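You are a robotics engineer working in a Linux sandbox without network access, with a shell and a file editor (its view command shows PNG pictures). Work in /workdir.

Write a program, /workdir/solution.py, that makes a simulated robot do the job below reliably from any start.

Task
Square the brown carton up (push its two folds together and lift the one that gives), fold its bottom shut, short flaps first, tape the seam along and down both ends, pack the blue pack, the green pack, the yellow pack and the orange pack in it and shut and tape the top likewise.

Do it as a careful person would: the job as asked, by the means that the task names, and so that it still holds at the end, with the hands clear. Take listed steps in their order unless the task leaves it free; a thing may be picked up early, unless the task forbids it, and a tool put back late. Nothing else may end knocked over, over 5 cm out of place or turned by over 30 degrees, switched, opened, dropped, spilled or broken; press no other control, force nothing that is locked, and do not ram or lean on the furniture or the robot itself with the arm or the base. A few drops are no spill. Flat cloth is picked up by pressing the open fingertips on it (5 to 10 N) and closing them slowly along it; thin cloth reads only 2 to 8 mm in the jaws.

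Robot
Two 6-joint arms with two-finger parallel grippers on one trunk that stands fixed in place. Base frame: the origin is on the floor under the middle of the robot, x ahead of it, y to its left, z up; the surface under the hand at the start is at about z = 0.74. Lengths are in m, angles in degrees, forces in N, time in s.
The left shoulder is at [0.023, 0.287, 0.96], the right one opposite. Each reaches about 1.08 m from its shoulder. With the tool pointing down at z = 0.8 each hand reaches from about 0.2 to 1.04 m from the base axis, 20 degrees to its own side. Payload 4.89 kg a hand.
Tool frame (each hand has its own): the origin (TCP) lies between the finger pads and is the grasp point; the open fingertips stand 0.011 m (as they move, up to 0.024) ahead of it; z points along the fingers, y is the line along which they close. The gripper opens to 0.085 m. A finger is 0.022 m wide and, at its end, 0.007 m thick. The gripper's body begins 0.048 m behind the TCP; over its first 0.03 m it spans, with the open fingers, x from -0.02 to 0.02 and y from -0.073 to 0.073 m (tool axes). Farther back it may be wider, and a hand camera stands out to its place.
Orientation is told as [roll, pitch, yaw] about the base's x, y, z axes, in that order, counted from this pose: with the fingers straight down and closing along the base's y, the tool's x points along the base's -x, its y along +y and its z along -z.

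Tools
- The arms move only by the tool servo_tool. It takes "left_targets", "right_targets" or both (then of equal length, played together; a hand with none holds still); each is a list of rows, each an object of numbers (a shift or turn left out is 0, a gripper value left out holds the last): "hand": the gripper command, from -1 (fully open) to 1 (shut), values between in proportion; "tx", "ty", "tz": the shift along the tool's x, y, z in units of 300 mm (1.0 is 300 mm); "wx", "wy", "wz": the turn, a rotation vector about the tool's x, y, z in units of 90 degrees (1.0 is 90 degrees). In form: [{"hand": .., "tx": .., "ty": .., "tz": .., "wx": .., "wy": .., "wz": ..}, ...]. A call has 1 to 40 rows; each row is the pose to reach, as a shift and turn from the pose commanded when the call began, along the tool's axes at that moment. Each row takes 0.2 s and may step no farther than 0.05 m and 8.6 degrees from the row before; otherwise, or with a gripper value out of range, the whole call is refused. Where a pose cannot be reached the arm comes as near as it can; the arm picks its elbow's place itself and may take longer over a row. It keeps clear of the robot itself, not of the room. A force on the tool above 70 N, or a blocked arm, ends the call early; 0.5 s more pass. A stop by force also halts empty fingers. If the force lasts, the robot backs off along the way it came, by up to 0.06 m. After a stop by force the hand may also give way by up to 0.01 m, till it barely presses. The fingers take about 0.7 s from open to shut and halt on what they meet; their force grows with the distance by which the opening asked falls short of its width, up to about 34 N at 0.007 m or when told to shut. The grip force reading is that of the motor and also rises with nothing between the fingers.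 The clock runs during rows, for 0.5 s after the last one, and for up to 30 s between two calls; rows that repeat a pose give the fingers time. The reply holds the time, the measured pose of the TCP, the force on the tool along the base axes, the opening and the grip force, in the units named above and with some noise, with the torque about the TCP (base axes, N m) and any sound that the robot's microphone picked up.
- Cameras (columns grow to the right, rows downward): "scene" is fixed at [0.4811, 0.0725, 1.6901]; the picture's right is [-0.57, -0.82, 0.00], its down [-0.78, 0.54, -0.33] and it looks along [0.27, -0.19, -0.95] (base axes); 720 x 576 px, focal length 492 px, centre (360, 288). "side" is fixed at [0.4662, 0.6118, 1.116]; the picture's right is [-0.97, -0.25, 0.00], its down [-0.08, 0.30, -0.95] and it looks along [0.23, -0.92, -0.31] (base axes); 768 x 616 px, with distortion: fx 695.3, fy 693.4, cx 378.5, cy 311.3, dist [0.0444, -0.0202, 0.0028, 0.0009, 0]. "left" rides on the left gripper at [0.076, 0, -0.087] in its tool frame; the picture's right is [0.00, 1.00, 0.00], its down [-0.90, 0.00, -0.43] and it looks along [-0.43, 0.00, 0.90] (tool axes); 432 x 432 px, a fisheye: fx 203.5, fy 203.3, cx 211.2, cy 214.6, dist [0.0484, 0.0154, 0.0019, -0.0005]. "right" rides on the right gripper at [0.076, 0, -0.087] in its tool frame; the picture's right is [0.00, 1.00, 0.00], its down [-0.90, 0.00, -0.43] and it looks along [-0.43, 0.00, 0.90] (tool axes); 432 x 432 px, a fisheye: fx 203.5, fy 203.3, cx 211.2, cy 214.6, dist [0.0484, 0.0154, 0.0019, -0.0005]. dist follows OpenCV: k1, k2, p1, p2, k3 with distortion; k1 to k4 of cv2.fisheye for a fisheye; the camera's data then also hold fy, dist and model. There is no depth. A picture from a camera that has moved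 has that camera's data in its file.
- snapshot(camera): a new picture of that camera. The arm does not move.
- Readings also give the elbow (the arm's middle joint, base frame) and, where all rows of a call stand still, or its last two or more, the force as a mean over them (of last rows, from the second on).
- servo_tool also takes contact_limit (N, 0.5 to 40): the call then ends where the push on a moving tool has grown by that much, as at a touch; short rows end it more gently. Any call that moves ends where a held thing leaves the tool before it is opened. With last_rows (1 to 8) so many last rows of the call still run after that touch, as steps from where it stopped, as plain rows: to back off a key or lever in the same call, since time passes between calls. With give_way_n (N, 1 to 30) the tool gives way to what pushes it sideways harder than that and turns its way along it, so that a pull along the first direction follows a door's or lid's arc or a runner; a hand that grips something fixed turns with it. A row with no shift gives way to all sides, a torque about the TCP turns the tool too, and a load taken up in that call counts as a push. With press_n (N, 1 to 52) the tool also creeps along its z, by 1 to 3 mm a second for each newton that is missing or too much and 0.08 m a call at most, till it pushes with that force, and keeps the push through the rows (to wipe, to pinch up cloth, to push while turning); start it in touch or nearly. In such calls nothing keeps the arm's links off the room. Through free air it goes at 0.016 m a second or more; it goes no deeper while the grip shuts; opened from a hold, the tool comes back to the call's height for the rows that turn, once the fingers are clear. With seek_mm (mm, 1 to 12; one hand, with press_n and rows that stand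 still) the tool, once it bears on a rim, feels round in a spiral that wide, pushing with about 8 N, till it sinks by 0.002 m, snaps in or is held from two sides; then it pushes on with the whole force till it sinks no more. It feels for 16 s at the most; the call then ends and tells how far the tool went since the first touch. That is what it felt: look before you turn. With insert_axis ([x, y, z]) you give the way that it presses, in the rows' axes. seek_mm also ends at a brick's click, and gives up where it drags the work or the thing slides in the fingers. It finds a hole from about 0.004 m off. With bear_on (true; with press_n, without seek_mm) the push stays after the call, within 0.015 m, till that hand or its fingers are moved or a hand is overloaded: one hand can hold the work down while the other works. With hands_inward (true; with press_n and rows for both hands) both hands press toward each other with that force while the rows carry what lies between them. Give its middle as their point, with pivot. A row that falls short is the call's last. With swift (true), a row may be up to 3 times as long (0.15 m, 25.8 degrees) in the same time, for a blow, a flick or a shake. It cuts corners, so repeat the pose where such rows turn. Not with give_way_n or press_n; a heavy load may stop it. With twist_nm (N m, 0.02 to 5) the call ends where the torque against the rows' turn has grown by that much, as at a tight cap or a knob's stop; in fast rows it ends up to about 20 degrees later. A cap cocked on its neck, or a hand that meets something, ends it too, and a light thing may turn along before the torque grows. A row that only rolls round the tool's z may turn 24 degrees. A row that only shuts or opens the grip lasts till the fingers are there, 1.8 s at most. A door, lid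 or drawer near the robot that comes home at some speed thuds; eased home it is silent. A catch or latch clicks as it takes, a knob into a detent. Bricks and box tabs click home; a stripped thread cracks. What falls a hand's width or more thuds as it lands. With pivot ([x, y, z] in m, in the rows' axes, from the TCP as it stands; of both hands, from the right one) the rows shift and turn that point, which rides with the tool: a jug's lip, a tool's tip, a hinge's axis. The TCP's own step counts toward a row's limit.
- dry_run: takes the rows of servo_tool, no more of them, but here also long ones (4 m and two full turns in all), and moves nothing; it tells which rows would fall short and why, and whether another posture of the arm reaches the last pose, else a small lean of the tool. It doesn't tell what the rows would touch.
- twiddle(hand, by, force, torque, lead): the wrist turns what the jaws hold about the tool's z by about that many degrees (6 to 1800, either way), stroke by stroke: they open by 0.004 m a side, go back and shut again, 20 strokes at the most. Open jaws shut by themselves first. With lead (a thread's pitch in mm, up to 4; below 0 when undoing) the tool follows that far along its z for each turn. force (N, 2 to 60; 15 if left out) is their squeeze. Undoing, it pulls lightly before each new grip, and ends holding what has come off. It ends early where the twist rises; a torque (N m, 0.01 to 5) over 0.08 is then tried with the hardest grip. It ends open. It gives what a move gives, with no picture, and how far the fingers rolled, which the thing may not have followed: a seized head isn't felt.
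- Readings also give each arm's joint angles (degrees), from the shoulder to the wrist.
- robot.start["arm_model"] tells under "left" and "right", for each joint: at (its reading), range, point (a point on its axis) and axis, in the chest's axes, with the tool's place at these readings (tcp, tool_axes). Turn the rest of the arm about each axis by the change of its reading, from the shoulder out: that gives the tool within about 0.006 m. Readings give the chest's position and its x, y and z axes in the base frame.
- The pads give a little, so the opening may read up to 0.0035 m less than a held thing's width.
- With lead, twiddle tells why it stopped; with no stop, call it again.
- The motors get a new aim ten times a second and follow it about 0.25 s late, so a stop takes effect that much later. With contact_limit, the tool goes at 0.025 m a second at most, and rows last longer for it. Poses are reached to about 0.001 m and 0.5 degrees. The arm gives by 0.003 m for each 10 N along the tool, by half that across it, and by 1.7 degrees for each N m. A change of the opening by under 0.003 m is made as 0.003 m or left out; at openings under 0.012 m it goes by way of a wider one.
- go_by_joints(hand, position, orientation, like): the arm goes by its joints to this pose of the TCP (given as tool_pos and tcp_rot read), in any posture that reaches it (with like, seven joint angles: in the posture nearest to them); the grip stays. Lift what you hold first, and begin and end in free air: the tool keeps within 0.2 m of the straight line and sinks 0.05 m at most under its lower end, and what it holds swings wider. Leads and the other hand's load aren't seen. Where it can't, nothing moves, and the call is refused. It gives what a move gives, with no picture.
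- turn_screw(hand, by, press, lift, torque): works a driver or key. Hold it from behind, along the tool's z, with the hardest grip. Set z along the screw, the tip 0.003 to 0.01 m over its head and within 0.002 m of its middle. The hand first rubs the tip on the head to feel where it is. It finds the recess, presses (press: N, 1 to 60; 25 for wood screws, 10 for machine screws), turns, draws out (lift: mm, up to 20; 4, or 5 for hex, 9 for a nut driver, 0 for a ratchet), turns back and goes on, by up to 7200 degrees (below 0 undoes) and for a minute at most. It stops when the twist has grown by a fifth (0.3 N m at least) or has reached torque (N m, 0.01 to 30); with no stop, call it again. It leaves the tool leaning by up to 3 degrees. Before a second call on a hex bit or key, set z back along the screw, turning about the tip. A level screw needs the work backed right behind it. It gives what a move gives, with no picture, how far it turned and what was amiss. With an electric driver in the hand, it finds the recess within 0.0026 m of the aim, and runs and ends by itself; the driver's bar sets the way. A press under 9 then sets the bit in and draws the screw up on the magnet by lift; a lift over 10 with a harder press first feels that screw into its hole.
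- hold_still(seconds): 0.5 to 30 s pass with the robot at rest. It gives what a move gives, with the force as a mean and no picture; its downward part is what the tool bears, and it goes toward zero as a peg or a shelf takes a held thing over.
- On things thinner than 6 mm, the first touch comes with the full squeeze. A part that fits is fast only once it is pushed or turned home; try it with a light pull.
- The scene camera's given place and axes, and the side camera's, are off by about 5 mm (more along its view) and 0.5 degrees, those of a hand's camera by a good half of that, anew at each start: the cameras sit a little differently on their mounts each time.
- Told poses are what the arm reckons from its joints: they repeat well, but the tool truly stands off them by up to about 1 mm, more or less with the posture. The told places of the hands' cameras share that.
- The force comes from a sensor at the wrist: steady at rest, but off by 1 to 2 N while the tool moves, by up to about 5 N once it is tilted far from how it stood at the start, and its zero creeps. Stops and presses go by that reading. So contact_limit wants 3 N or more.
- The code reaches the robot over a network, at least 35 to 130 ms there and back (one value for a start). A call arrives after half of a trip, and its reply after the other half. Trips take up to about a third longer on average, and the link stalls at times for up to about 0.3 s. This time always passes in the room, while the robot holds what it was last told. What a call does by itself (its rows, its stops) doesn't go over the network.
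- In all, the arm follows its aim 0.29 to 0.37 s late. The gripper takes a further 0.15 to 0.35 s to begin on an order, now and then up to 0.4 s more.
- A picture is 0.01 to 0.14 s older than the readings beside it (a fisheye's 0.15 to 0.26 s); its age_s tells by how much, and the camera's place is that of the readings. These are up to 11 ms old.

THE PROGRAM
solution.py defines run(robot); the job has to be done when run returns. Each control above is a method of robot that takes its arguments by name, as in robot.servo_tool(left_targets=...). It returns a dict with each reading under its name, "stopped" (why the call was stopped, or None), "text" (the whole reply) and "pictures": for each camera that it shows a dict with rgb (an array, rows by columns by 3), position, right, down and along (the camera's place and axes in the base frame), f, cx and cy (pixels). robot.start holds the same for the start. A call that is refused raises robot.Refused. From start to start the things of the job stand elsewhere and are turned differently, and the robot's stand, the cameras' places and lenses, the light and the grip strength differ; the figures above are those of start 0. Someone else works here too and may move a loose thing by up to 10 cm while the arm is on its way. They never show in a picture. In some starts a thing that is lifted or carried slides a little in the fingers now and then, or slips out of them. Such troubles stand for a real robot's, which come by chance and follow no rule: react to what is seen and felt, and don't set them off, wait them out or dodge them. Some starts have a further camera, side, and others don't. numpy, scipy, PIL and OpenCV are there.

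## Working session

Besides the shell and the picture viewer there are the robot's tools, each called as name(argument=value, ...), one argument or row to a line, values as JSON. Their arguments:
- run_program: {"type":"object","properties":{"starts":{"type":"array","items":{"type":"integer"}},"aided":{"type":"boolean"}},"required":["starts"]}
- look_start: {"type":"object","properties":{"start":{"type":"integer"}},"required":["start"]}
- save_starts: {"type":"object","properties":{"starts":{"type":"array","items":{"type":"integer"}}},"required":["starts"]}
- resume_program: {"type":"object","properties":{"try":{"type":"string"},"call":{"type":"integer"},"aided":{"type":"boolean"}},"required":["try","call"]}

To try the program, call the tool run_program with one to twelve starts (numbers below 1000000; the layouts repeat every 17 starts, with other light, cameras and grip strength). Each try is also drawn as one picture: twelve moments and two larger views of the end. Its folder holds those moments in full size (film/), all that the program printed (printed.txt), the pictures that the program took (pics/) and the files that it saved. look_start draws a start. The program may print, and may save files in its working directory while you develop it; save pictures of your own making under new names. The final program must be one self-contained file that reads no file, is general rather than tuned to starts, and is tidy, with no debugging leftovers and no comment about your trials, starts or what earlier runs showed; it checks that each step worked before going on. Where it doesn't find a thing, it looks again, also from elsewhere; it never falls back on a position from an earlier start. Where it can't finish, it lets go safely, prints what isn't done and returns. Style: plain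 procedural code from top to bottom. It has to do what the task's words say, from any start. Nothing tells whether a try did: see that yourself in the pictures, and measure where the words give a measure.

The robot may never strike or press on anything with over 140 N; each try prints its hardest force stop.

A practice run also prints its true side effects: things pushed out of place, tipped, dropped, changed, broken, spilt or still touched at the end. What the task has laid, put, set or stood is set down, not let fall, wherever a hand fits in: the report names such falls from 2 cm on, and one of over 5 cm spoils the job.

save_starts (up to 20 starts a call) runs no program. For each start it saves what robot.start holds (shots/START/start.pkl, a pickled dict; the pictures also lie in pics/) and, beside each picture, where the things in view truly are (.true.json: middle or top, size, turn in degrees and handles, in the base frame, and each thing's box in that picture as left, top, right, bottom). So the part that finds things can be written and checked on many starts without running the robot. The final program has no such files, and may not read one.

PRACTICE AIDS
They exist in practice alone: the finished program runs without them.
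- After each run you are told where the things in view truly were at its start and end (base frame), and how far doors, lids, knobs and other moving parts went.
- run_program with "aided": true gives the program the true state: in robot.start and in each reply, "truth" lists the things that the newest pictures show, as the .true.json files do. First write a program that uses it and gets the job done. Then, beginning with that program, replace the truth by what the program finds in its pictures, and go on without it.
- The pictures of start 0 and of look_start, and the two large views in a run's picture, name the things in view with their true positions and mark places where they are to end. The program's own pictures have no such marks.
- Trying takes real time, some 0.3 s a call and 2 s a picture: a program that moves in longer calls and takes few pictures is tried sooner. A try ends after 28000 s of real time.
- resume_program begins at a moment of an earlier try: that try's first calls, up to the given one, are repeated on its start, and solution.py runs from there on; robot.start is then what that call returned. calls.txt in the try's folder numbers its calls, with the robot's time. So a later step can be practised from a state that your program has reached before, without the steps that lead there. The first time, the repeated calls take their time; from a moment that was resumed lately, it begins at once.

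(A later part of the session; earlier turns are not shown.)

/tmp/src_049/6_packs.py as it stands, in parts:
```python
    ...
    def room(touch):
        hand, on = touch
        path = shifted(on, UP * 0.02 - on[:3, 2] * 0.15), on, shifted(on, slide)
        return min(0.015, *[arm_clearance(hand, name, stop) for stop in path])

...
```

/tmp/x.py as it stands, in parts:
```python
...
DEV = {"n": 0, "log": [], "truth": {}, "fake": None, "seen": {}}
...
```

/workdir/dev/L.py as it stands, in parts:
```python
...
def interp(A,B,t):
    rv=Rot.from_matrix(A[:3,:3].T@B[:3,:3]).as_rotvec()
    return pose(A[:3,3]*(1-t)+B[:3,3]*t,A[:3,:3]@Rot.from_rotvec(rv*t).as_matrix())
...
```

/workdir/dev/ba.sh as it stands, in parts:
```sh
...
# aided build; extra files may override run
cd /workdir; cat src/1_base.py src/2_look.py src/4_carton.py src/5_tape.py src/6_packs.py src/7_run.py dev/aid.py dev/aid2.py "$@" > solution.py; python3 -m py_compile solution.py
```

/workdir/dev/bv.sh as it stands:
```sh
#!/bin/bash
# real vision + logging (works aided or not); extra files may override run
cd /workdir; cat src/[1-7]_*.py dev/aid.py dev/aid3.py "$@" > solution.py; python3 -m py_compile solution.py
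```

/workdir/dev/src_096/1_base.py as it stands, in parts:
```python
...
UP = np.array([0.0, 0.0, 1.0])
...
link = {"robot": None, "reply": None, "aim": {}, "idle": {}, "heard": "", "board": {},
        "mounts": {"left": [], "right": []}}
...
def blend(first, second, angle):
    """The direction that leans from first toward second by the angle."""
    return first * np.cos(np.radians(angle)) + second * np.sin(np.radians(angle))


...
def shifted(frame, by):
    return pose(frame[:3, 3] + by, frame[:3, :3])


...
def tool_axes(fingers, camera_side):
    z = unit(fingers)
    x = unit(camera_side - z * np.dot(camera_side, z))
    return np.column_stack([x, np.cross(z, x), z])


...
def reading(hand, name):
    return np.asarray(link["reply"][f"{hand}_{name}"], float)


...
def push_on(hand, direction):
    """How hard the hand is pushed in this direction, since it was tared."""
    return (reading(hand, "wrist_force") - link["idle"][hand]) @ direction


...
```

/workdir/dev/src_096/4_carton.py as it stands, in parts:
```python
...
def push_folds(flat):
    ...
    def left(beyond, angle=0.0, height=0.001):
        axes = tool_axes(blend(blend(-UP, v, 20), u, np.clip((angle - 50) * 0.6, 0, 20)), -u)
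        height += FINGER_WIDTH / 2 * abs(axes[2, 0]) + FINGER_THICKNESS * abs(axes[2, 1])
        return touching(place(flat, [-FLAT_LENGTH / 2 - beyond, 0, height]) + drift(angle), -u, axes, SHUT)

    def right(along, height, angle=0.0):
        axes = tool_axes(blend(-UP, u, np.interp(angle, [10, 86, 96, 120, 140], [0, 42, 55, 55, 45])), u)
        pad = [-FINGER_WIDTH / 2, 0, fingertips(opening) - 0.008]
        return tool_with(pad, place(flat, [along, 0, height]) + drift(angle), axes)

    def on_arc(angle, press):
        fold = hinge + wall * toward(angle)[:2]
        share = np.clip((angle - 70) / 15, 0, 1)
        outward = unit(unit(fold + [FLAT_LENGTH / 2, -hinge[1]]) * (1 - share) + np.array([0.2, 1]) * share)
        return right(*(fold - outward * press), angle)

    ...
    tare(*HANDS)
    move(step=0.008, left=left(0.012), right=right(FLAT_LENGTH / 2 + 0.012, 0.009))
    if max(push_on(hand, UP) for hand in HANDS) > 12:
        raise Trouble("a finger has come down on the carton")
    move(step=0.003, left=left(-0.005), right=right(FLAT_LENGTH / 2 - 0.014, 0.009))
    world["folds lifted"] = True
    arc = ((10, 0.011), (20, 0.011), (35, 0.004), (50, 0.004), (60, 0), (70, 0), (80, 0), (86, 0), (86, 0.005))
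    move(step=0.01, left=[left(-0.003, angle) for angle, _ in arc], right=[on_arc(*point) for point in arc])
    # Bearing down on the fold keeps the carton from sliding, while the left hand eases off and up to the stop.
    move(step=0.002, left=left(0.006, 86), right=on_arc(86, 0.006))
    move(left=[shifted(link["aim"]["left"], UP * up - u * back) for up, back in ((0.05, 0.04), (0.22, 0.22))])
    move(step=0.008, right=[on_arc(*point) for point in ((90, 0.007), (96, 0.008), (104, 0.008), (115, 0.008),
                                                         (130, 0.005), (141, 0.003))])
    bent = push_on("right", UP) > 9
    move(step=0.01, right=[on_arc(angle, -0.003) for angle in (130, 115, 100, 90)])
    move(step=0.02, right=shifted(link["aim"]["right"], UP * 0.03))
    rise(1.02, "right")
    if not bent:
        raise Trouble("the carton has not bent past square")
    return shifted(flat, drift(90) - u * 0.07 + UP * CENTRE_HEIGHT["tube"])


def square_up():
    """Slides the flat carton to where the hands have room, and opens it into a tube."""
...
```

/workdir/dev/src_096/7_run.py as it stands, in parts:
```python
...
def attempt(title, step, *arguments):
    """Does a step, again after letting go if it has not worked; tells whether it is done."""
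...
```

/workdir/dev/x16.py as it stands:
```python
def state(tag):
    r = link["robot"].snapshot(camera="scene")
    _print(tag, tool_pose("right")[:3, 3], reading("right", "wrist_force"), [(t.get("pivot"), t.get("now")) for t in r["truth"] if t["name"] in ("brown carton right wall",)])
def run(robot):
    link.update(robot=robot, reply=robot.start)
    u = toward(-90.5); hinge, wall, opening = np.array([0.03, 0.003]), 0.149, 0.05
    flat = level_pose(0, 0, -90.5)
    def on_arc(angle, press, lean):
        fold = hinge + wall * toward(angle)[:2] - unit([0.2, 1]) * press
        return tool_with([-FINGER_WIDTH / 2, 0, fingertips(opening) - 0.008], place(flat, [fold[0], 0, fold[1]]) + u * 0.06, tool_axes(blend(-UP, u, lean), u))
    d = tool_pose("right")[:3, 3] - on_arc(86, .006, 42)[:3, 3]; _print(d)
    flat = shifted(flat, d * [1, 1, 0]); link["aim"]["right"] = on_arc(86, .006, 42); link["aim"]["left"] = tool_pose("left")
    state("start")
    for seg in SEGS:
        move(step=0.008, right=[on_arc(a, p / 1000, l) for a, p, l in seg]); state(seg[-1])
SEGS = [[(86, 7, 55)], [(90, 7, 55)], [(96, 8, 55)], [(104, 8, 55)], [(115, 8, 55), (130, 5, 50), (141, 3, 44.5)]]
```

resume_program(
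  try="096_start182",
  call=45,
  aided=true,
)

```text
start 182: the program ran to its end; ended at 107 s after 11 calls; force stops 0; side effects: none; picture: runs/101_start182/film.png
truly, at the start (base frame, m): brown carton middle [0.741, -0.242, 0.742], turned -88.0 degrees; blue pack middle [0.645, -0.05, 0.757], turned 126.0 degrees; brown carton inside top [0.699, -0.243, 0.818], turned -88.0 degrees; green pack middle [0.749, -0.062, 0.755], turned 92.0 degrees; yellow pack middle [0.87, -0.078, 0.753], turned -127.0 degrees; orange pack middle [0.8, 0.068, 0.754], turned -160.0 degrees; brown carton back bottom flap middle [0.66, -0.394, 0.751], turned to 0.0 degrees (shut 90.0, open 0.0); brown carton right bottom flap middle [0.664, -0.424, 0.744], turned to -0.0 degrees (shut 90.0, open 0.0); brown carton back wall middle [0.746, -0.391, 0.751], turned to 178.0 degrees (shut 90.0, open 0.0); brown carton right wall middle [0.747, -0.422, 0.744], turned to 2.0 degrees (shut 90.0, open 0.0); brown carton front bottom flap middle [0.654, -0.245, 0.742], turned to 0.0 degrees (shut 90.0, open 0.0); brown carton left bottom flap middle [0.657, -0.214, 0.748], turned to 0.0 degrees (shut 90.0, open 0.0); brown carton right top flap middle [0.829, -0.419, 0.744], turned to -0.0 degrees (shut 90.0, open 0.0); brown carton back top flap middle [0.832, -0.389, 0.751], turned to 0.0 degrees (shut 90.0, open 0.0); red tape gun middle [0.77, -0.635, 0.769], turned -7.0 degrees; brown carton left wall middle [0.74, -0.212, 0.748], turned to 2.0 degrees (shut 90.0, open 0.0)
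truly, at the end (base frame, m): brown carton middle [0.63, -0.28, 0.742], turned -90.0 degrees; blue pack middle [0.645, -0.05, 0.757], turned 126.0 degrees; brown carton inside top [0.588, -0.281, 0.818], turned -90.0 degrees; green pack middle [0.749, -0.062, 0.755], turned 92.0 degrees; yellow pack middle [0.87, -0.078, 0.753], turned -127.0 degrees; orange pack middle [0.8, 0.068, 0.754], turned -160.0 degrees; brown carton back wall middle [0.631, -0.406, 0.827], turned to 147.2 degrees (shut 90.0, open 0.0); brown carton left wall middle [0.63, -0.237, 0.786], turned to 32.8 degrees (shut 90.0, open 0.0); brown carton back top flap middle [0.718, -0.406, 0.827], turned to 0.0 degrees (shut 90.0, open 0.0); brown carton back bottom flap middle [0.545, -0.407, 0.827], turned to 0.0 degrees (shut 90.0, open 0.0); brown carton left top flap middle [0.713, -0.237, 0.786], turned to 0.0 degrees (shut 90.0, open 0.0); brown carton left bottom flap middle [0.548, -0.238, 0.786], turned to 0.3 degrees (shut 90.0, open 0.0); brown carton front top flap middle [0.717, -0.28, 0.742], turned to 0.1 degrees (shut 90.0, open 0.0); brown carton right wall middle [0.632, -0.449, 0.783], turned to 32.8 degrees (shut 90.0, open 0.0); brown carton front bottom flap middle [0.544, -0.281, 0.742], turned to 0.1 degrees (shut 90.0, open 0.0); brown carton right top flap middle [0.714, -0.449, 0.783], turned to -0.0 degrees (shut 90.0, open 0.0)
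truly, parts that move: brown carton back bottom flap turns from 90 (shut) to 0 (open) degrees: 0 at the start, 0 to 0 on the way, 0 at the end; brown carton right bottom flap turns from 90 (shut) to 0 (open) degrees: -0 at the start, -0 to -0 on the way, 0 at the end; brown carton back wall turns from 90 (shut) to 0 (open) degrees: 178 at the start, 89.1 to 178 on the way, 147.2 at the end; brown carton right wall turns from 90 (shut) to 0 (open) degrees: 2 at the start, 2 to 90.9 on the way, 32.8 at the end; brown carton front bottom flap turns from 90 (shut) to 0 (open) degrees: 0 at the start, 0 to 0.1 on the way, 0.1 at the end; brown carton left bottom flap turns from 90 (shut) to 0 (open) degrees: 0 at the start, 0 to 0.3 on the way, 0.3 at the end; brown carton right top flap turns from 90 (shut) to 0 (open) degrees: -0 at the start, -0 to -0 on the way, -0 at the end; brown carton back top flap turns from 90 (shut) to 0 (open) degrees: 0 at the start, 0 to 0 on the way, 0 at the end
[ 0.6335 -0.3508  0.0002]
start [ 0.6326 -0.4495  0.903 ] [-0.7 -1.7  1.9] [([0.632, -0.442, 0.743], 90.7)]
(86, 7, 55) [ 0.6324 -0.4453  0.9011] [-0.3 -0.7 -0.4] [([0.631, -0.386, 0.743], 39.0)]
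(90, 7, 55) [ 0.6331 -0.4351  0.9012] [-0.1 -1.4 -0.6] [([0.631, -0.386, 0.743], 39.0)]
(96, 8, 55) [ 0.6323 -0.4189  0.8999] [ 0.  -1.5 -0.1] [([0.631, -0.386, 0.743], 39.0)]
(104, 8, 55) [ 0.6326 -0.3987  0.8963] [ 0.2 -1.1  0. ] [([0.631, -0.386, 0.743], 39.0)]
(141, 3, 44.5) [ 0.6326 -0.3229  0.8515] [-0.1 -0.9  0. ] [([0.631, -0.385, 0.743], 32.8)]
```

```bash
cd /workdir && sed -i 's/^SEGS = .*/SEGS = [[(87, 10, 42)], [(90, 12, 42)], [(97, 11, 55)], [(104, 9, 55)], [(115, 8, 55)], [(130, 5, 50)], [(141, 3, 44.5)]]/' dev/x16.py && bash dev/bv.sh dev/x16.py
```

```text
(no output)
```

resume_program(
  try="096_start182",
  call=45,
  aided=true,
)

```text
start 182: the program ran to its end; ended at 109 s after 15 calls; force stops 0; side effects: pk carton right is still touched; picture: runs/102_start182/film.png
truly, at the start (base frame, m): brown carton middle [0.741, -0.242, 0.742], turned -88.0 degrees; blue pack middle [0.645, -0.05, 0.757], turned 126.0 degrees; brown carton inside top [0.699, -0.243, 0.818], turned -88.0 degrees; green pack middle [0.749, -0.062, 0.755], turned 92.0 degrees; yellow pack middle [0.87, -0.078, 0.753], turned -127.0 degrees; orange pack middle [0.8, 0.068, 0.754], turned -160.0 degrees; brown carton back bottom flap middle [0.66, -0.394, 0.751], turned to 0.0 degrees (shut 90.0, open 0.0); brown carton right bottom flap middle [0.664, -0.424, 0.744], turned to -0.0 degrees (shut 90.0, open 0.0); brown carton back wall middle [0.746, -0.391, 0.751], turned to 178.0 degrees (shut 90.0, open 0.0); brown carton right wall middle [0.747, -0.422, 0.744], turned to 2.0 degrees (shut 90.0, open 0.0); brown carton front bottom flap middle [0.654, -0.245, 0.742], turned to 0.0 degrees (shut 90.0, open 0.0); brown carton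 left bottom flap middle [0.657, -0.214, 0.748], turned to 0.0 degrees (shut 90.0, open 0.0); brown carton right top flap middle [0.829, -0.419, 0.744], turned to -0.0 degrees (shut 90.0, open 0.0); brown carton back top flap middle [0.832, -0.389, 0.751], turned to 0.0 degrees (shut 90.0, open 0.0); red tape gun middle [0.77, -0.635, 0.769], turned -7.0 degrees; brown carton left wall middle [0.74, -0.212, 0.748], turned to 2.0 degrees (shut 90.0, open 0.0)
truly, at the end (base frame, m): brown carton middle [0.632, -0.312, 0.742], turned -90.0 degrees; blue pack middle [0.645, -0.05, 0.757], turned 126.0 degrees; green pack middle [0.749, -0.062, 0.755], turned 92.0 degrees; yellow pack middle [0.87, -0.078, 0.753], turned -127.0 degrees; orange pack middle [0.8, 0.068, 0.754], turned -160.0 degrees; brown carton right wall middle [0.632, -0.365, 0.798], turned to 135.0 degrees (shut 90.0, open 0.0); brown carton right top flap middle [0.714, -0.365, 0.798], turned to -0.0 degrees (shut 90.0, open 0.0); brown carton right bottom flap middle [0.55, -0.366, 0.798], turned to 0.0 degrees (shut 90.0, open 0.0); brown carton back wall middle [0.631, -0.206, 0.851], turned to 45.0 degrees (shut 90.0, open 0.0); brown carton front top flap middle [0.718, -0.312, 0.742], turned to 0.1 degrees (shut 90.0, open 0.0); brown carton front bottom flap middle [0.545, -0.313, 0.742], turned to 0.1 degrees (shut 90.0, open 0.0); brown carton back top flap middle [0.717, -0.205, 0.851], turned to 0.0 degrees (shut 90.0, open 0.0); brown carton back bottom flap middle [0.545, -0.206, 0.851], turned to 0.0 degrees (shut 90.0, open 0.0); brown carton left wall middle [0.631, -0.153, 0.795], turned to 135.0 degrees (shut 90.0, open 0.0); brown carton left top flap middle [0.713, -0.152,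 0.795], turned to 0.0 degrees (shut 90.0, open 0.0); brown carton left bottom flap middle [0.548, -0.153, 0.795], turned to 0.3 degrees (shut 90.0, open 0.0)
truly, parts that move: brown carton back bottom flap turns from 90 (shut) to 0 (open) degrees: 0 at the start, 0 to 0 on the way, 0 at the end; brown carton right bottom flap turns from 90 (shut) to 0 (open) degrees: -0 at the start, -0 to -0 on the way, 0 at the end; brown carton back wall turns from 90 (shut) to 0 (open) degrees: 178 at the start, 45 to 178 on the way, 45 at the end; brown carton right wall turns from 90 (shut) to 0 (open) degrees: 2 at the start, 2 to 135 on the way, 135 at the end; brown carton front bottom flap turns from 90 (shut) to 0 (open) degrees: 0 at the start, 0 to 0.1 on the way, 0.1 at the end; brown carton left bottom flap turns from 90 (shut) to 0 (open) degrees: 0 at the start, 0 to 0.3 on the way, 0.3 at the end; brown carton right top flap turns from 90 (shut) to 0 (open) degrees: -0 at the start, -0 to -0 on the way, -0 at the end; brown carton back top flap turns from 90 (shut) to 0 (open) degrees: 0 at the start, 0 to 0 on the way, 0 at the end
[ 0.6335 -0.3508  0.0002]
start [ 0.6326 -0.4495  0.903 ] [-0.7 -1.7  1.9] [([0.632, -0.442, 0.743], 90.7)]
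(87, 10, 42) [ 0.6328 -0.4464  0.9002] [ 0.  -1.8  3.2] [([0.632, -0.441, 0.743], 92.7)]
(90, 12, 42) [ 0.6329 -0.438   0.8984] [-0.5 -2.1  2. ] [([0.632, -0.441, 0.743], 96.3)]
(97, 11, 55) [ 0.6326 -0.4157  0.8965] [-1.2 -2.2  1.1] [([0.631, -0.438, 0.743], 103.9)]
(104, 9, 55) [ 0.6326 -0.3989  0.8959] [ 1.1 -2.2  1.3] [([0.631, -0.426, 0.744], 105.6)]
(115, 8, 55) [ 0.6327 -0.3712  0.8871] [ 0.2 -2.1  0.7] [([0.631, -0.423, 0.743], 115.6)]
(130, 5, 50) [ 0.6328 -0.3408  0.8697] [-0.3 -1.6  0.8] [([0.632, -0.42, 0.743], 128.0)]
(141, 3, 44.5) [ 0.6329 -0.325   0.8563] [-1.5 -8.3 14.2] [([0.632, -0.417, 0.743], 135.0)]
```

```bash
cd /workdir && python3 - <<'E'
p='src/4_carton.py'; s=open(p).read()
s=s.replace('''        axes = tool_axes(blend(-UP, u, np.interp(angle, [10, 86, 96, 120, 140], [0, 42, 55, 55, 45])), u)
''','''        axes = tool_axes(blend(-UP, u, np.interp(angle, [10, 86, 90, 97, 120, 140], [0, 42, 42, 55, 55, 45])), u)
''')
old=s[s.index("    # Bearing down on the fold keeps"):s.index('    bent = push_on("right", UP) > 9')]
new='''    # Bearing down on the fold keeps the carton from sliding, so the left hand can ease off and make room.
    move(step=0.002, left=left(0.006, 86), right=on_arc(87, 0.009))
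    move(left=[shifted(link["aim"]["left"], UP * up - u * back) for up, back in ((0.05, 0.04), (0.22, 0.22))])
    arc = ((90, 0.012), (97, 0.011), (104, 0.009), (115, 0.008), (130, 0.005), (141, 0.003))
    move(step=0.008, right=[on_arc(*point) for point in arc])
'''
s=s.replace(old,new); open(p,'w').write(s)
E
cat > dev/x17.py <<'E'
# DEV: square-up only, the right finger DZ too high over the top of its arc
_move = move
def move(*a, **k):
    if sys._getframe(1).f_code.co_name == "push_folds" and "right" in k:
        up = lambda p: shifted(p, UP * DEV["dz"] * np.clip((p[2, 3] - 0.82) / 0.03, 0, 1))
        k["right"] = [up(p) for p in k["right"]] if isinstance(k["right"], list) else up(k["right"])
    r = _move(*a, **k)
    if sys._getframe(1).f_code.co_name == "push_folds": DEV["F"].append(reading("right", "wrist_force")[1:].tolist())
    return r
def run(robot):
    link.update(robot=robot, reply=robot.start); DEV.update(dz=DZ, F=[])
    attempt("a", let_go); attempt("b", survey)
    try: square_up(); _print("OK", DEV["F"][3:7])
    except Trouble as t: _print("FAIL", t, DEV["F"][3:7])
DZ = 0.003
E
bash dev/bv.sh dev/x17.py
```

```text
(no output)
```

run_program(
  starts=[182,161,135,120,180,177],
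  aided=true,
)

```text
start 182: the program ran to its end; ended at 104 s after 47 calls; force stops 0; side effects: none; picture: runs/103_start182/film.png
truly, at the start (base frame, m): brown carton middle [0.741, -0.242, 0.742], turned -88.0 degrees; blue pack middle [0.645, -0.05, 0.757], turned 126.0 degrees; brown carton inside top [0.699, -0.243, 0.818], turned -88.0 degrees; green pack middle [0.749, -0.062, 0.755], turned 92.0 degrees; yellow pack middle [0.87, -0.078, 0.753], turned -127.0 degrees; orange pack middle [0.8, 0.068, 0.754], turned -160.0 degrees; brown carton back bottom flap middle [0.66, -0.394, 0.751], turned to 0.0 degrees (shut 90.0, open 0.0); brown carton right bottom flap middle [0.664, -0.424, 0.744], turned to -0.0 degrees (shut 90.0, open 0.0); brown carton back wall middle [0.746, -0.391, 0.751], turned to 178.0 degrees (shut 90.0, open 0.0); brown carton right wall middle [0.747, -0.422, 0.744], turned to 2.0 degrees (shut 90.0, open 0.0); brown carton front bottom flap middle [0.654, -0.245, 0.742], turned to 0.0 degrees (shut 90.0, open 0.0); brown carton left bottom flap middle [0.657, -0.214, 0.748], turned to 0.0 degrees (shut 90.0, open 0.0); brown carton right top flap middle [0.829, -0.419, 0.744], turned to -0.0 degrees (shut 90.0, open 0.0); brown carton back top flap middle [0.832, -0.389, 0.751], turned to 0.0 degrees (shut 90.0, open 0.0); red tape gun middle [0.77, -0.635, 0.769], turned -7.0 degrees; brown carton left wall middle [0.74, -0.212, 0.748], turned to 2.0 degrees (shut 90.0, open 0.0)
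truly, at the end (base frame, m): blue pack middle [0.645, -0.05, 0.757], turned 126.0 degrees; brown carton inside top [0.591, -0.313, 0.818], turned -90.0 degrees; green pack middle [0.749, -0.062, 0.755], turned 92.0 degrees; yellow pack middle [0.87, -0.078, 0.753], turned -127.0 degrees; orange pack middle [0.8, 0.068, 0.754], turned -160.0 degrees; brown carton back wall middle [0.634, -0.342, 0.893], turned to 101.3 degrees (shut 90.0, open 0.0); brown carton back bottom flap middle [0.547, -0.342, 0.893], turned to 0.0 degrees (shut 90.0, open 0.0); brown carton back top flap middle [0.72, -0.342, 0.893], turned to 0.0 degrees (shut 90.0, open 0.0); brown carton right wall middle [0.634, -0.435, 0.817], turned to 78.7 degrees (shut 90.0, open 0.0); brown carton right bottom flap middle [0.551, -0.434, 0.817], turned to 0.1 degrees (shut 90.0, open 0.0); brown carton right top flap middle [0.716, -0.434, 0.817], turned to -0.0 degrees (shut 90.0, open 0.0); brown carton left wall middle [0.634, -0.221, 0.818], turned to 78.7 degrees (shut 90.0, open 0.0); brown carton left bottom flap middle [0.551, -0.221, 0.818], turned to 0.0 degrees (shut 90.0, open 0.0); brown carton left top flap middle [0.716, -0.221, 0.818], turned to 0.0 degrees (shut 90.0, open 0.0); brown carton front bottom flap middle [0.547, -0.313, 0.742], turned to 0.2 degrees (shut 90.0, open 0.0); brown carton front top flap middle [0.72, -0.313, 0.742], turned to 0.1 degrees (shut 90.0, open 0.0)
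truly, parts that move: brown carton back bottom flap turns from 90 (shut) to 0 (open) degrees: 0 at the start, 0 to 0 on the way, 0 at the end; brown carton right bottom flap turns from 90 (shut) to 0 (open) degrees: -0 at the start, -0 to 0.1 on the way, 0.1 at the end; brown carton back wall turns from 90 (shut) to 0 (open) degrees: 178 at the start, 45 to 178 on the way, 101.3 at the end; brown carton right wall turns from 90 (shut) to 0 (open) degrees: 2 at the start, 2 to 135 on the way, 78.7 at the end; brown carton front bottom flap turns from 90 (shut) to 0 (open) degrees: 0 at the start, 0 to 0.3 on the way, 0.2 at the end; brown carton left bottom flap turns from 90 (shut) to 0 (open) degrees: 0 at the start, 0 to 0 on the way, 0 at the end; brown carton right top flap turns from 90 (shut) to 0 (open) degrees: -0 at the start, -0 to -0 on the way, -0 at the end; brown carton back top flap turns from 90 (shut) to 0 (open) degrees: 0 at the start, 0 to 0 on the way, 0 at the end
OK [[-3.0, 6.1], [-1.6, 2.0], [-9.0, 17.4], [-0.3, 0.0]]

start 161: the program ran to its end; ended at 99 s after 43 calls; force stops 0; side effects: none; picture: runs/103_start161/film.png
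truly, at the start (base frame, m): brown carton middle [0.712, -0.146, 0.742], turned -68.0 degrees; blue pack middle [0.622, 0.172, 0.757], turned -162.0 degrees; brown carton inside top [0.673, -0.161, 0.818], turned -68.0 degrees; green pack middle [0.869, 0.078, 0.755], turned -129.0 degrees; yellow pack middle [0.765, 0.087, 0.753], turned -147.0 degrees; orange pack middle [0.78, 0.195, 0.754], turned -38.0 degrees; brown carton front bottom flap middle [0.632, -0.178, 0.742], turned to 0.0 degrees (shut 90.0, open 0.0); brown carton left bottom flap middle [0.624, -0.149, 0.748], turned to 0.0 degrees (shut 90.0, open 0.0); brown carton back bottom flap middle [0.688, -0.317, 0.751], turned to 0.0 degrees (shut 90.0, open 0.0); brown carton right bottom flap middle [0.703, -0.343, 0.744], turned to -0.0 degrees (shut 90.0, open 0.0); brown carton left wall middle [0.7, -0.118, 0.748], turned to 2.0 degrees (shut 90.0, open 0.0); brown carton back wall middle [0.768, -0.284, 0.751], turned to 178.0 degrees (shut 90.0, open 0.0); brown carton right wall middle [0.78, -0.312, 0.744], turned to 2.0 degrees (shut 90.0, open 0.0); brown carton left top flap middle [0.777, -0.087, 0.748], turned to 0.0 degrees (shut 90.0, open 0.0); brown carton front top flap middle [0.792, -0.113, 0.742], turned to 0.0 degrees (shut 90.0, open 0.0); brown carton back top flap middle [0.848, -0.252, 0.751], turned to 0.0 degrees (shut 90.0, open 0.0)
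truly, at the end (base frame, m): brown carton middle [0.624, -0.145, 0.742], turned -88.0 degrees; blue pack middle [0.622, 0.172, 0.757], turned -162.0 degrees; brown carton inside top [0.582, -0.147, 0.818], turned -88.0 degrees; green pack middle [0.869, 0.078, 0.755], turned -129.0 degrees; yellow pack middle [0.765, 0.087, 0.753], turned -147.0 degrees; orange pack middle [0.78, 0.195, 0.754], turned -38.0 degrees; brown carton back wall middle [0.625, -0.177, 0.892], turned to 102.1 degrees (shut 90.0, open 0.0); brown carton back bottom flap middle [0.539, -0.179, 0.892], turned to 0.0 degrees (shut 90.0, open 0.0); brown carton back top flap middle [0.711, -0.174, 0.892], turned to 0.0 degrees (shut 90.0, open 0.0); brown carton right wall middle [0.628, -0.268, 0.817], turned to 77.9 degrees (shut 90.0, open 0.0); brown carton right bottom flap middle [0.546, -0.27, 0.816], turned to 0.0 degrees (shut 90.0, open 0.0); brown carton right top flap middle [0.71, -0.265, 0.816], turned to -0.0 degrees (shut 90.0, open 0.0); brown carton left wall middle [0.622, -0.054, 0.817], turned to 77.9 degrees (shut 90.0, open 0.0); brown carton left bottom flap middle [0.539, -0.057, 0.817], turned to 0.0 degrees (shut 90.0, open 0.0); brown carton left top flap middle [0.704, -0.052, 0.817], turned to 0.0 degrees (shut 90.0, open 0.0); brown carton front bottom flap middle [0.538, -0.148, 0.742], turned to 0.2 degrees (shut 90.0, open 0.0)
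truly, parts that move: brown carton front bottom flap turns from 90 (shut) to 0 (open) degrees: 0 at the start, 0 to 0.2 on the way, 0.2 at the end; brown carton left bottom flap turns from 90 (shut) to 0 (open) degrees: 0 at the start, 0 to 0 on the way, 0 at the end; brown carton back bottom flap turns from 90 (shut) to 0 (open) degrees: 0 at the start, 0 to 0 on the way, 0 at the end; brown carton right bottom flap turns from 90 (shut) to 0 (open) degrees: -0 at the start, -0 to -0 on the way, 0 at the end; brown carton left wall turns from 90 (shut) to 0 (open) degrees: 2 at the start, 2 to 135 on the way, 77.9 at the end; brown carton back wall turns from 90 (shut) to 0 (open) degrees: 178 at the start, 45 to 178 on the way, 102.1 at the end; brown carton right wall turns from 90 (shut) to 0 (open) degrees: 2 at the start, 2 to 135 on the way, 77.9 at the end; brown carton left top flap turns from 90 (shut) to 0 (open) degrees: 0 at the start, 0 to 0 on the way, 0 at the end
OK [[-0.1, 5.7], [0.8, 2.1], [-5.1, 14.4], [2.1, -2.0]]

start 135: the program ran to its end; ended at 102 s after 45 calls; force stops 0; side effects: none; picture: runs/103_start135/film.png
truly, at the start (base frame, m): brown carton middle [0.785, -0.122, 0.742], turned -69.0 degrees; blue pack middle [0.665, 0.065, 0.757], turned -115.0 degrees; brown carton inside top [0.745, -0.137, 0.818], turned -69.0 degrees; green pack middle [0.795, 0.107, 0.755], turned -18.0 degrees; yellow pack middle [0.938, 0.098, 0.753], turned 48.0 degrees; orange pack middle [0.743, 0.206, 0.754], turned 43.0 degrees; brown carton back bottom flap middle [0.758, -0.293, 0.751], turned to 0.0 degrees (shut 90.0, open 0.0); brown carton front bottom flap middle [0.704, -0.153, 0.742], turned to 0.0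 degrees (shut 90.0, open 0.0); brown carton right bottom flap middle [0.772, -0.32, 0.744], turned to -0.0 degrees (shut 90.0, open 0.0); brown carton left bottom flap middle [0.697, -0.124, 0.748], turned to 0.0 degrees (shut 90.0, open 0.0); brown carton back wall middle [0.838, -0.262, 0.751], turned to 178.0 degrees (shut 90.0, open 0.0); brown carton right wall middle [0.849, -0.29, 0.744], turned to 2.0 degrees (shut 90.0, open 0.0); brown carton left wall middle [0.774, -0.094, 0.748], turned to 2.0 degrees (shut 90.0, open 0.0); brown carton back top flap middle [0.919, -0.231, 0.751], turned to 0.0 degrees (shut 90.0, open 0.0); brown carton right top flap middle [0.926, -0.26, 0.744], turned to -0.0 degrees (shut 90.0, open 0.0); brown carton front top flap middle [0.865, -0.091, 0.742], turned to 0.0 degrees (shut 90.0, open 0.0)
truly, at the end (base frame, m): blue pack middle [0.665, 0.065, 0.757], turned -115.0 degrees; brown carton inside top [0.633, -0.203, 0.818], turned -89.0 degrees; green pack middle [0.795, 0.107, 0.755], turned -18.0 degrees; yellow pack middle [0.938, 0.098, 0.753], turned 48.0 degrees; orange pack middle [0.743, 0.206, 0.754], turned 43.0 degrees; brown carton back wall middle [0.676, -0.233, 0.892], turned to 101.9 degrees (shut 90.0, open 0.0); brown carton back bottom flap middle [0.59, -0.234, 0.892], turned to 0.0 degrees (shut 90.0, open 0.0); brown carton back top flap middle [0.762, -0.232, 0.892], turned to 0.0 degrees (shut 90.0, open 0.0); brown carton right wall middle [0.677, -0.325, 0.817], turned to 78.1 degrees (shut 90.0, open 0.0); brown carton right bottom flap middle [0.595, -0.326, 0.817], turned to 0.1 degrees (shut 90.0, open 0.0); brown carton right top flap middle [0.76, -0.323, 0.817], turned to -0.0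 degrees (shut 90.0, open 0.0); brown carton left wall middle [0.674, -0.111, 0.817], turned to 78.1 degrees (shut 90.0, open 0.0); brown carton left bottom flap middle [0.592, -0.112, 0.817], turned to 0.1 degrees (shut 90.0, open 0.0); brown carton left top flap middle [0.757, -0.11, 0.817], turned to 0.0 degrees (shut 90.0, open 0.0); brown carton front bottom flap middle [0.589, -0.204, 0.742], turned to 0.2 degrees (shut 90.0, open 0.0); brown carton front top flap middle [0.762, -0.201, 0.742], turned to 0.0 degrees (shut 90.0, open 0.0)
truly, parts that move: brown carton back bottom flap turns from 90 (shut) to 0 (open) degrees: 0 at the start, 0 to 0 on the way, 0 at the end; brown carton front bottom flap turns from 90 (shut) to 0 (open) degrees: 0 at the start, 0 to 0.2 on the way, 0.2 at the end; brown carton right bottom flap turns from 90 (shut) to 0 (open) degrees: -0 at the start, -0 to 0.1 on the way, 0.1 at the end; brown carton left bottom flap turns from 90 (shut) to 0 (open) degrees: 0 at the start, 0 to 0.1 on the way, 0.1 at the end; brown carton back wall turns from 90 (shut) to 0 (open) degrees: 178 at the start, 45 to 178 on the way, 101.9 at the end; brown carton right wall turns from 90 (shut) to 0 (open) degrees: 2 at the start, 2 to 135 on the way, 78.1 at the end; brown carton left wall turns from 90 (shut) to 0 (open) degrees: 2 at the start, 2 to 135 on the way, 78.1 at the end; brown carton back top flap turns from 90 (shut) to 0 (open) degrees: 0 at the start, 0 to 0 on the way, 0 at the end
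OK [[-3.1, 7.7], [-2.3, 2.5], [-10.0, 18.3], [-1.1, 0.5]]

start 120: the program ran to its end; ended at 105 s after 44 calls; force stops 0; side effects: none; picture: runs/103_start120/film.png
truly, at the start (base frame, m): brown carton middle [0.769, -0.147, 0.742], turned -72.0 degrees; blue pack middle [0.76, 0.042, 0.757], turned -166.0 degrees; brown carton inside top [0.729, -0.16, 0.818], turned -72.0 degrees; green pack middle [0.863, 0.034, 0.755], turned 162.0 degrees; yellow pack middle [0.898, 0.149, 0.753], turned 161.0 degrees; orange pack middle [0.761, 0.16, 0.754], turned 49.0 degrees; brown carton front bottom flap middle [0.687, -0.174, 0.742], turned to 0.0 degrees (shut 90.0, open 0.0); brown carton left bottom flap middle [0.681, -0.144, 0.748], turned to 0.0 degrees (shut 90.0, open 0.0); brown carton back bottom flap middle [0.735, -0.316, 0.751], turned to 0.0 degrees (shut 90.0, open 0.0); brown carton right bottom flap middle [0.748, -0.343, 0.744], turned to -0.0 degrees (shut 90.0, open 0.0); brown carton left wall middle [0.76, -0.118, 0.748], turned to 2.0 degrees (shut 90.0, open 0.0); brown carton back wall middle [0.816, -0.289, 0.751], turned to 178.0 degrees (shut 90.0, open 0.0); brown carton right wall middle [0.826, -0.318, 0.744], turned to 2.0 degrees (shut 90.0, open 0.0); brown carton left top flap middle [0.838, -0.092, 0.748], turned to 0.0 degrees (shut 90.0, open 0.0); brown carton front top flap middle [0.851, -0.119, 0.742], turned to 0.0 degrees (shut 90.0, open 0.0); brown carton back top flap middle [0.898, -0.262, 0.751], turned to 0.0 degrees (shut 90.0, open 0.0)
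truly, at the end (base frame, m): brown carton middle [0.724, -0.226, 0.742], turned -87.0 degrees; blue pack middle [0.76, 0.042, 0.757], turned -166.0 degrees; brown carton inside top [0.682, -0.227, 0.818], turned -87.0 degrees; green pack middle [0.863, 0.034, 0.755], turned 162.0 degrees; yellow pack middle [0.898, 0.149, 0.753], turned 161.0 degrees; orange pack middle [0.761, 0.16, 0.754], turned 49.0 degrees; brown carton back wall middle [0.725, -0.255, 0.892], turned to 101.6 degrees (shut 90.0, open 0.0); brown carton back bottom flap middle [0.639, -0.259, 0.892], turned to 0.0 degrees (shut 90.0, open 0.0); brown carton back top flap middle [0.812, -0.252, 0.892], turned to 0.0 degrees (shut 90.0, open 0.0); brown carton right wall middle [0.729, -0.347, 0.817], turned to 78.4 degrees (shut 90.0, open 0.0); brown carton right bottom flap middle [0.647, -0.351, 0.817], turned to -0.0 degrees (shut 90.0, open 0.0); brown carton right top flap middle [0.812, -0.344, 0.817], turned to -0.0 degrees (shut 90.0, open 0.0); brown carton left wall middle [0.72, -0.134, 0.818], turned to 78.4 degrees (shut 90.0, open 0.0); brown carton left bottom flap middle [0.638, -0.137, 0.818], turned to 0.0 degrees (shut 90.0, open 0.0); brown carton left top flap middle [0.802, -0.13, 0.818], turned to 0.0 degrees (shut 90.0, open 0.0); brown carton front bottom flap middle [0.638, -0.229, 0.742], turned to 0.2 degrees (shut 90.0, open 0.0)
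truly, parts that move: brown carton front bottom flap turns from 90 (shut) to 0 (open) degrees: 0 at the start, 0 to 0.2 on the way, 0.2 at the end; brown carton left bottom flap turns from 90 (shut) to 0 (open) degrees: 0 at the start, 0 to 0 on the way, 0 at the end; brown carton back bottom flap turns from 90 (shut) to 0 (open) degrees: 0 at the start, 0 to 0 on the way, 0 at the end; brown carton right bottom flap turns from 90 (shut) to 0 (open) degrees: -0 at the start, -0 to -0 on the way, -0 at the end; brown carton left wall turns from 90 (shut) to 0 (open) degrees: 2 at the start, 2 to 135 on the way, 78.4 at the end; brown carton back wall turns from 90 (shut) to 0 (open) degrees: 178 at the start, 45 to 178 on the way, 101.6 at the end; brown carton right wall turns from 90 (shut) to 0 (open) degrees: 2 at the start, 2 to 135 on the way, 78.4 at the end; brown carton left top flap turns from 90 (shut) to 0 (open) degrees: 0 at the start, 0 to 0 on the way, 0 at the end
OK [[1.6, 4.8], [2.1, 2.2], [-3.1, 14.3], [3.3, 0.4]]

start 180: the program ran to its end; ended at 153 s after 80 calls; force stops 0; side effects: none; picture: runs/103_start180/film.png
truly, at the start (base frame, m): brown carton middle [0.827, -0.314, 0.742], turned -66.0 degrees; blue pack middle [0.8, -0.103, 0.757], turned -9.0 degrees; brown carton inside top [0.788, -0.331, 0.818], turned -66.0 degrees; green pack middle [0.933, -0.106, 0.755], turned -156.0 degrees; yellow pack middle [0.885, 0.009, 0.753], turned 160.0 degrees; orange pack middle [0.776, -0.011, 0.754], turned 52.0 degrees; brown carton left bottom flap middle [0.739, -0.32, 0.748], turned to 0.0 degrees (shut 90.0, open 0.0); brown carton front bottom flap middle [0.748, -0.349, 0.742], turned to 0.0 degrees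 (shut 90.0, open 0.0); brown carton left wall middle [0.814, -0.286, 0.748], turned to 2.0 degrees (shut 90.0, open 0.0); brown carton back bottom flap middle [0.808, -0.486, 0.751], turned to 0.0 degrees (shut 90.0, open 0.0)
truly, at the end (base frame, m): brown carton middle [0.771, -0.357, 0.742], turned -87.0 degrees; blue pack middle [0.8, -0.103, 0.757], turned -9.0 degrees; brown carton inside top [0.729, -0.359, 0.818], turned -87.0 degrees; green pack middle [0.933, -0.106, 0.755], turned -156.0 degrees; yellow pack middle [0.885, 0.009, 0.753], turned 160.0 degrees; orange pack middle [0.776, -0.011, 0.754], turned 52.0 degrees; brown carton back wall middle [0.773, -0.388, 0.892], turned to 102.0 degrees (shut 90.0, open 0.0); brown carton back top flap middle [0.859, -0.383, 0.892], turned to 0.0 degrees (shut 90.0, open 0.0); brown carton back bottom flap middle [0.687, -0.392, 0.892], turned to 0.0 degrees (shut 90.0, open 0.0); brown carton right wall middle [0.778, -0.479, 0.817], turned to 78.0 degrees (shut 90.0, open 0.0); brown carton right top flap middle [0.86, -0.475, 0.817], turned to -0.0 degrees (shut 90.0, open 0.0); brown carton right bottom flap middle [0.695, -0.483, 0.817], turned to -0.0 degrees (shut 90.0, open 0.0); brown carton left wall middle [0.767, -0.266, 0.817], turned to 78.0 degrees (shut 90.0, open 0.0); brown carton left bottom flap middle [0.684, -0.27, 0.817], turned to 0.0 degrees (shut 90.0, open 0.0); brown carton left top flap middle [0.849, -0.261, 0.817], turned to 0.0 degrees (shut 90.0, open 0.0); brown carton front top flap middle [0.857, -0.352, 0.742], turned to 0.1 degrees (shut 90.0, open 0.0)
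truly, parts that move: brown carton left bottom flap turns from 90 (shut) to 0 (open) degrees: 0 at the start, 0 to 0 on the way, 0 at the end; brown carton front bottom flap turns from 90 (shut) to 0 (open) degrees: 0 at the start, 0 to 0.2 on the way, 0.2 at the end; brown carton left wall turns from 90 (shut) to 0 (open) degrees: 2 at the start, 2 to 135 on the way, 78 at the end; brown carton back bottom flap turns from 90 (shut) to 0 (open) degrees: 0 at the start, 0 to 0 on the way, 0 at the end; brown carton left top flap turns from 90 (shut) to 0 (open) degrees: 0 at the start, 0 to 0 on the way, 0 at the end; brown carton front top flap turns from 90 (shut) to 0 (open) degrees: 0 at the start, 0 to 0.1 on the way, 0.1 at the end; brown carton back wall turns from 90 (shut) to 0 (open) degrees: 178 at the start, 45 to 178 on the way, 102 at the end; brown carton right bottom flap turns from 90 (shut) to 0 (open) degrees: -0 at the start, -0 to -0 on the way, -0 at the end
OK [[-4.5, 6.5], [-3.6, 3.2], [-9.6, 14.1], [-2.3, 0.4]]

start 177: the program ran to its end; ended at 105 s after 44 calls; force stops 0; side effects: none; picture: runs/103_start177/film.png
truly, at the start (base frame, m): blue pack middle [0.805, 0.122, 0.757], turned 61.0 degrees; brown carton inside top [0.836, -0.193, 0.818], turned -74.0 degrees; green pack middle [0.864, 0.014, 0.755], turned 45.0 degrees; yellow pack middle [0.916, 0.112, 0.753], turned -76.0 degrees; orange pack middle [1.002, 0.0, 0.754], turned -66.0 degrees; brown carton front bottom flap middle [0.793, -0.205, 0.742], turned to 0.0 degrees (shut 90.0, open 0.0); brown carton left bottom flap middle [0.789, -0.175, 0.748], turned to 0.0 degrees (shut 90.0, open 0.0); brown carton back bottom flap middle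 [0.834, -0.349, 0.751], turned to 0.0 degrees (shut 90.0, open 0.0); brown carton right bottom flap middle [0.846, -0.377, 0.744], turned to -0.0 degrees (shut 90.0, open 0.0); brown carton left wall middle [0.868, -0.153, 0.748], turned to 2.0 degrees (shut 90.0, open 0.0); brown carton back wall middle [0.917, -0.326, 0.751], turned to 178.0 degrees (shut 90.0, open 0.0)
truly, at the end (base frame, m): brown carton middle [0.77, -0.219, 0.742], turned -88.0 degrees; blue pack middle [0.805, 0.122, 0.757], turned 61.0 degrees; brown carton inside top [0.728, -0.221, 0.818], turned -88.0 degrees; green pack middle [0.864, 0.014, 0.755], turned 45.0 degrees; yellow pack middle [0.916, 0.112, 0.753], turned -76.0 degrees; orange pack middle [1.002, 0.0, 0.754], turned -66.0 degrees; brown carton back wall middle [0.771, -0.251, 0.892], turned to 102.4 degrees (shut 90.0, open 0.0); brown carton back top flap middle [0.857, -0.248, 0.892], turned to 0.0 degrees (shut 90.0, open 0.0); brown carton back bottom flap middle [0.684, -0.254, 0.892], turned to 0.0 degrees (shut 90.0, open 0.0); brown carton right wall middle [0.774, -0.342, 0.817], turned to 77.6 degrees (shut 90.0, open 0.0); brown carton right top flap middle [0.856, -0.339, 0.816], turned to -0.0 degrees (shut 90.0, open 0.0); brown carton right bottom flap middle [0.692, -0.345, 0.816], turned to 0.0 degrees (shut 90.0, open 0.0); brown carton left wall middle [0.767, -0.129, 0.817], turned to 77.6 degrees (shut 90.0, open 0.0); brown carton left bottom flap middle [0.684, -0.132, 0.817], turned to 0.0 degrees (shut 90.0, open 0.0); brown carton left top flap middle [0.849, -0.126, 0.817], turned to 0.0 degrees (shut 90.0, open 0.0); brown carton front top flap middle [0.856, -0.216, 0.742], turned to 0.1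 degrees (shut 90.0, open 0.0)
truly, parts that move: brown carton front bottom flap turns from 90 (shut) to 0 (open) degrees: 0 at the start, 0 to 0.2 on the way, 0.2 at the end; brown carton left bottom flap turns from 90 (shut) to 0 (open) degrees: 0 at the start, 0 to 0 on the way, 0 at the end; brown carton back bottom flap turns from 90 (shut) to 0 (open) degrees: 0 at the start, 0 to 0 on the way, 0 at the end; brown carton right bottom flap turns from 90 (shut) to 0 (open) degrees: -0 at the start, -0 to -0 on the way, 0 at the end; brown carton left wall turns from 90 (shut) to 0 (open) degrees: 2 at the start, 2 to 135 on the way, 77.6 at the end; brown carton back wall turns from 90 (shut) to 0 (open) degrees: 178 at the start, 45 to 178 on the way, 102.4 at the end; brown carton right wall turns from 90 (shut) to 0 (open) degrees: 2 at the start, 2 to 135 on the way, 77.6 at the end; brown carton back top flap turns from 90 (shut) to 0 (open) degrees: 0 at the start, 0 to 0 on the way, 0 at the end
OK [[-1.2, 3.0], [-0.6, 1.6], [-6.3, 9.7], [0.6, -1.6]]
```

```bash
cd /workdir && sed -i 's/^DZ = .*/DZ = -0.002/' dev/x17.py && bash dev/bv.sh dev/x17.py
```

```text
(no output)
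```

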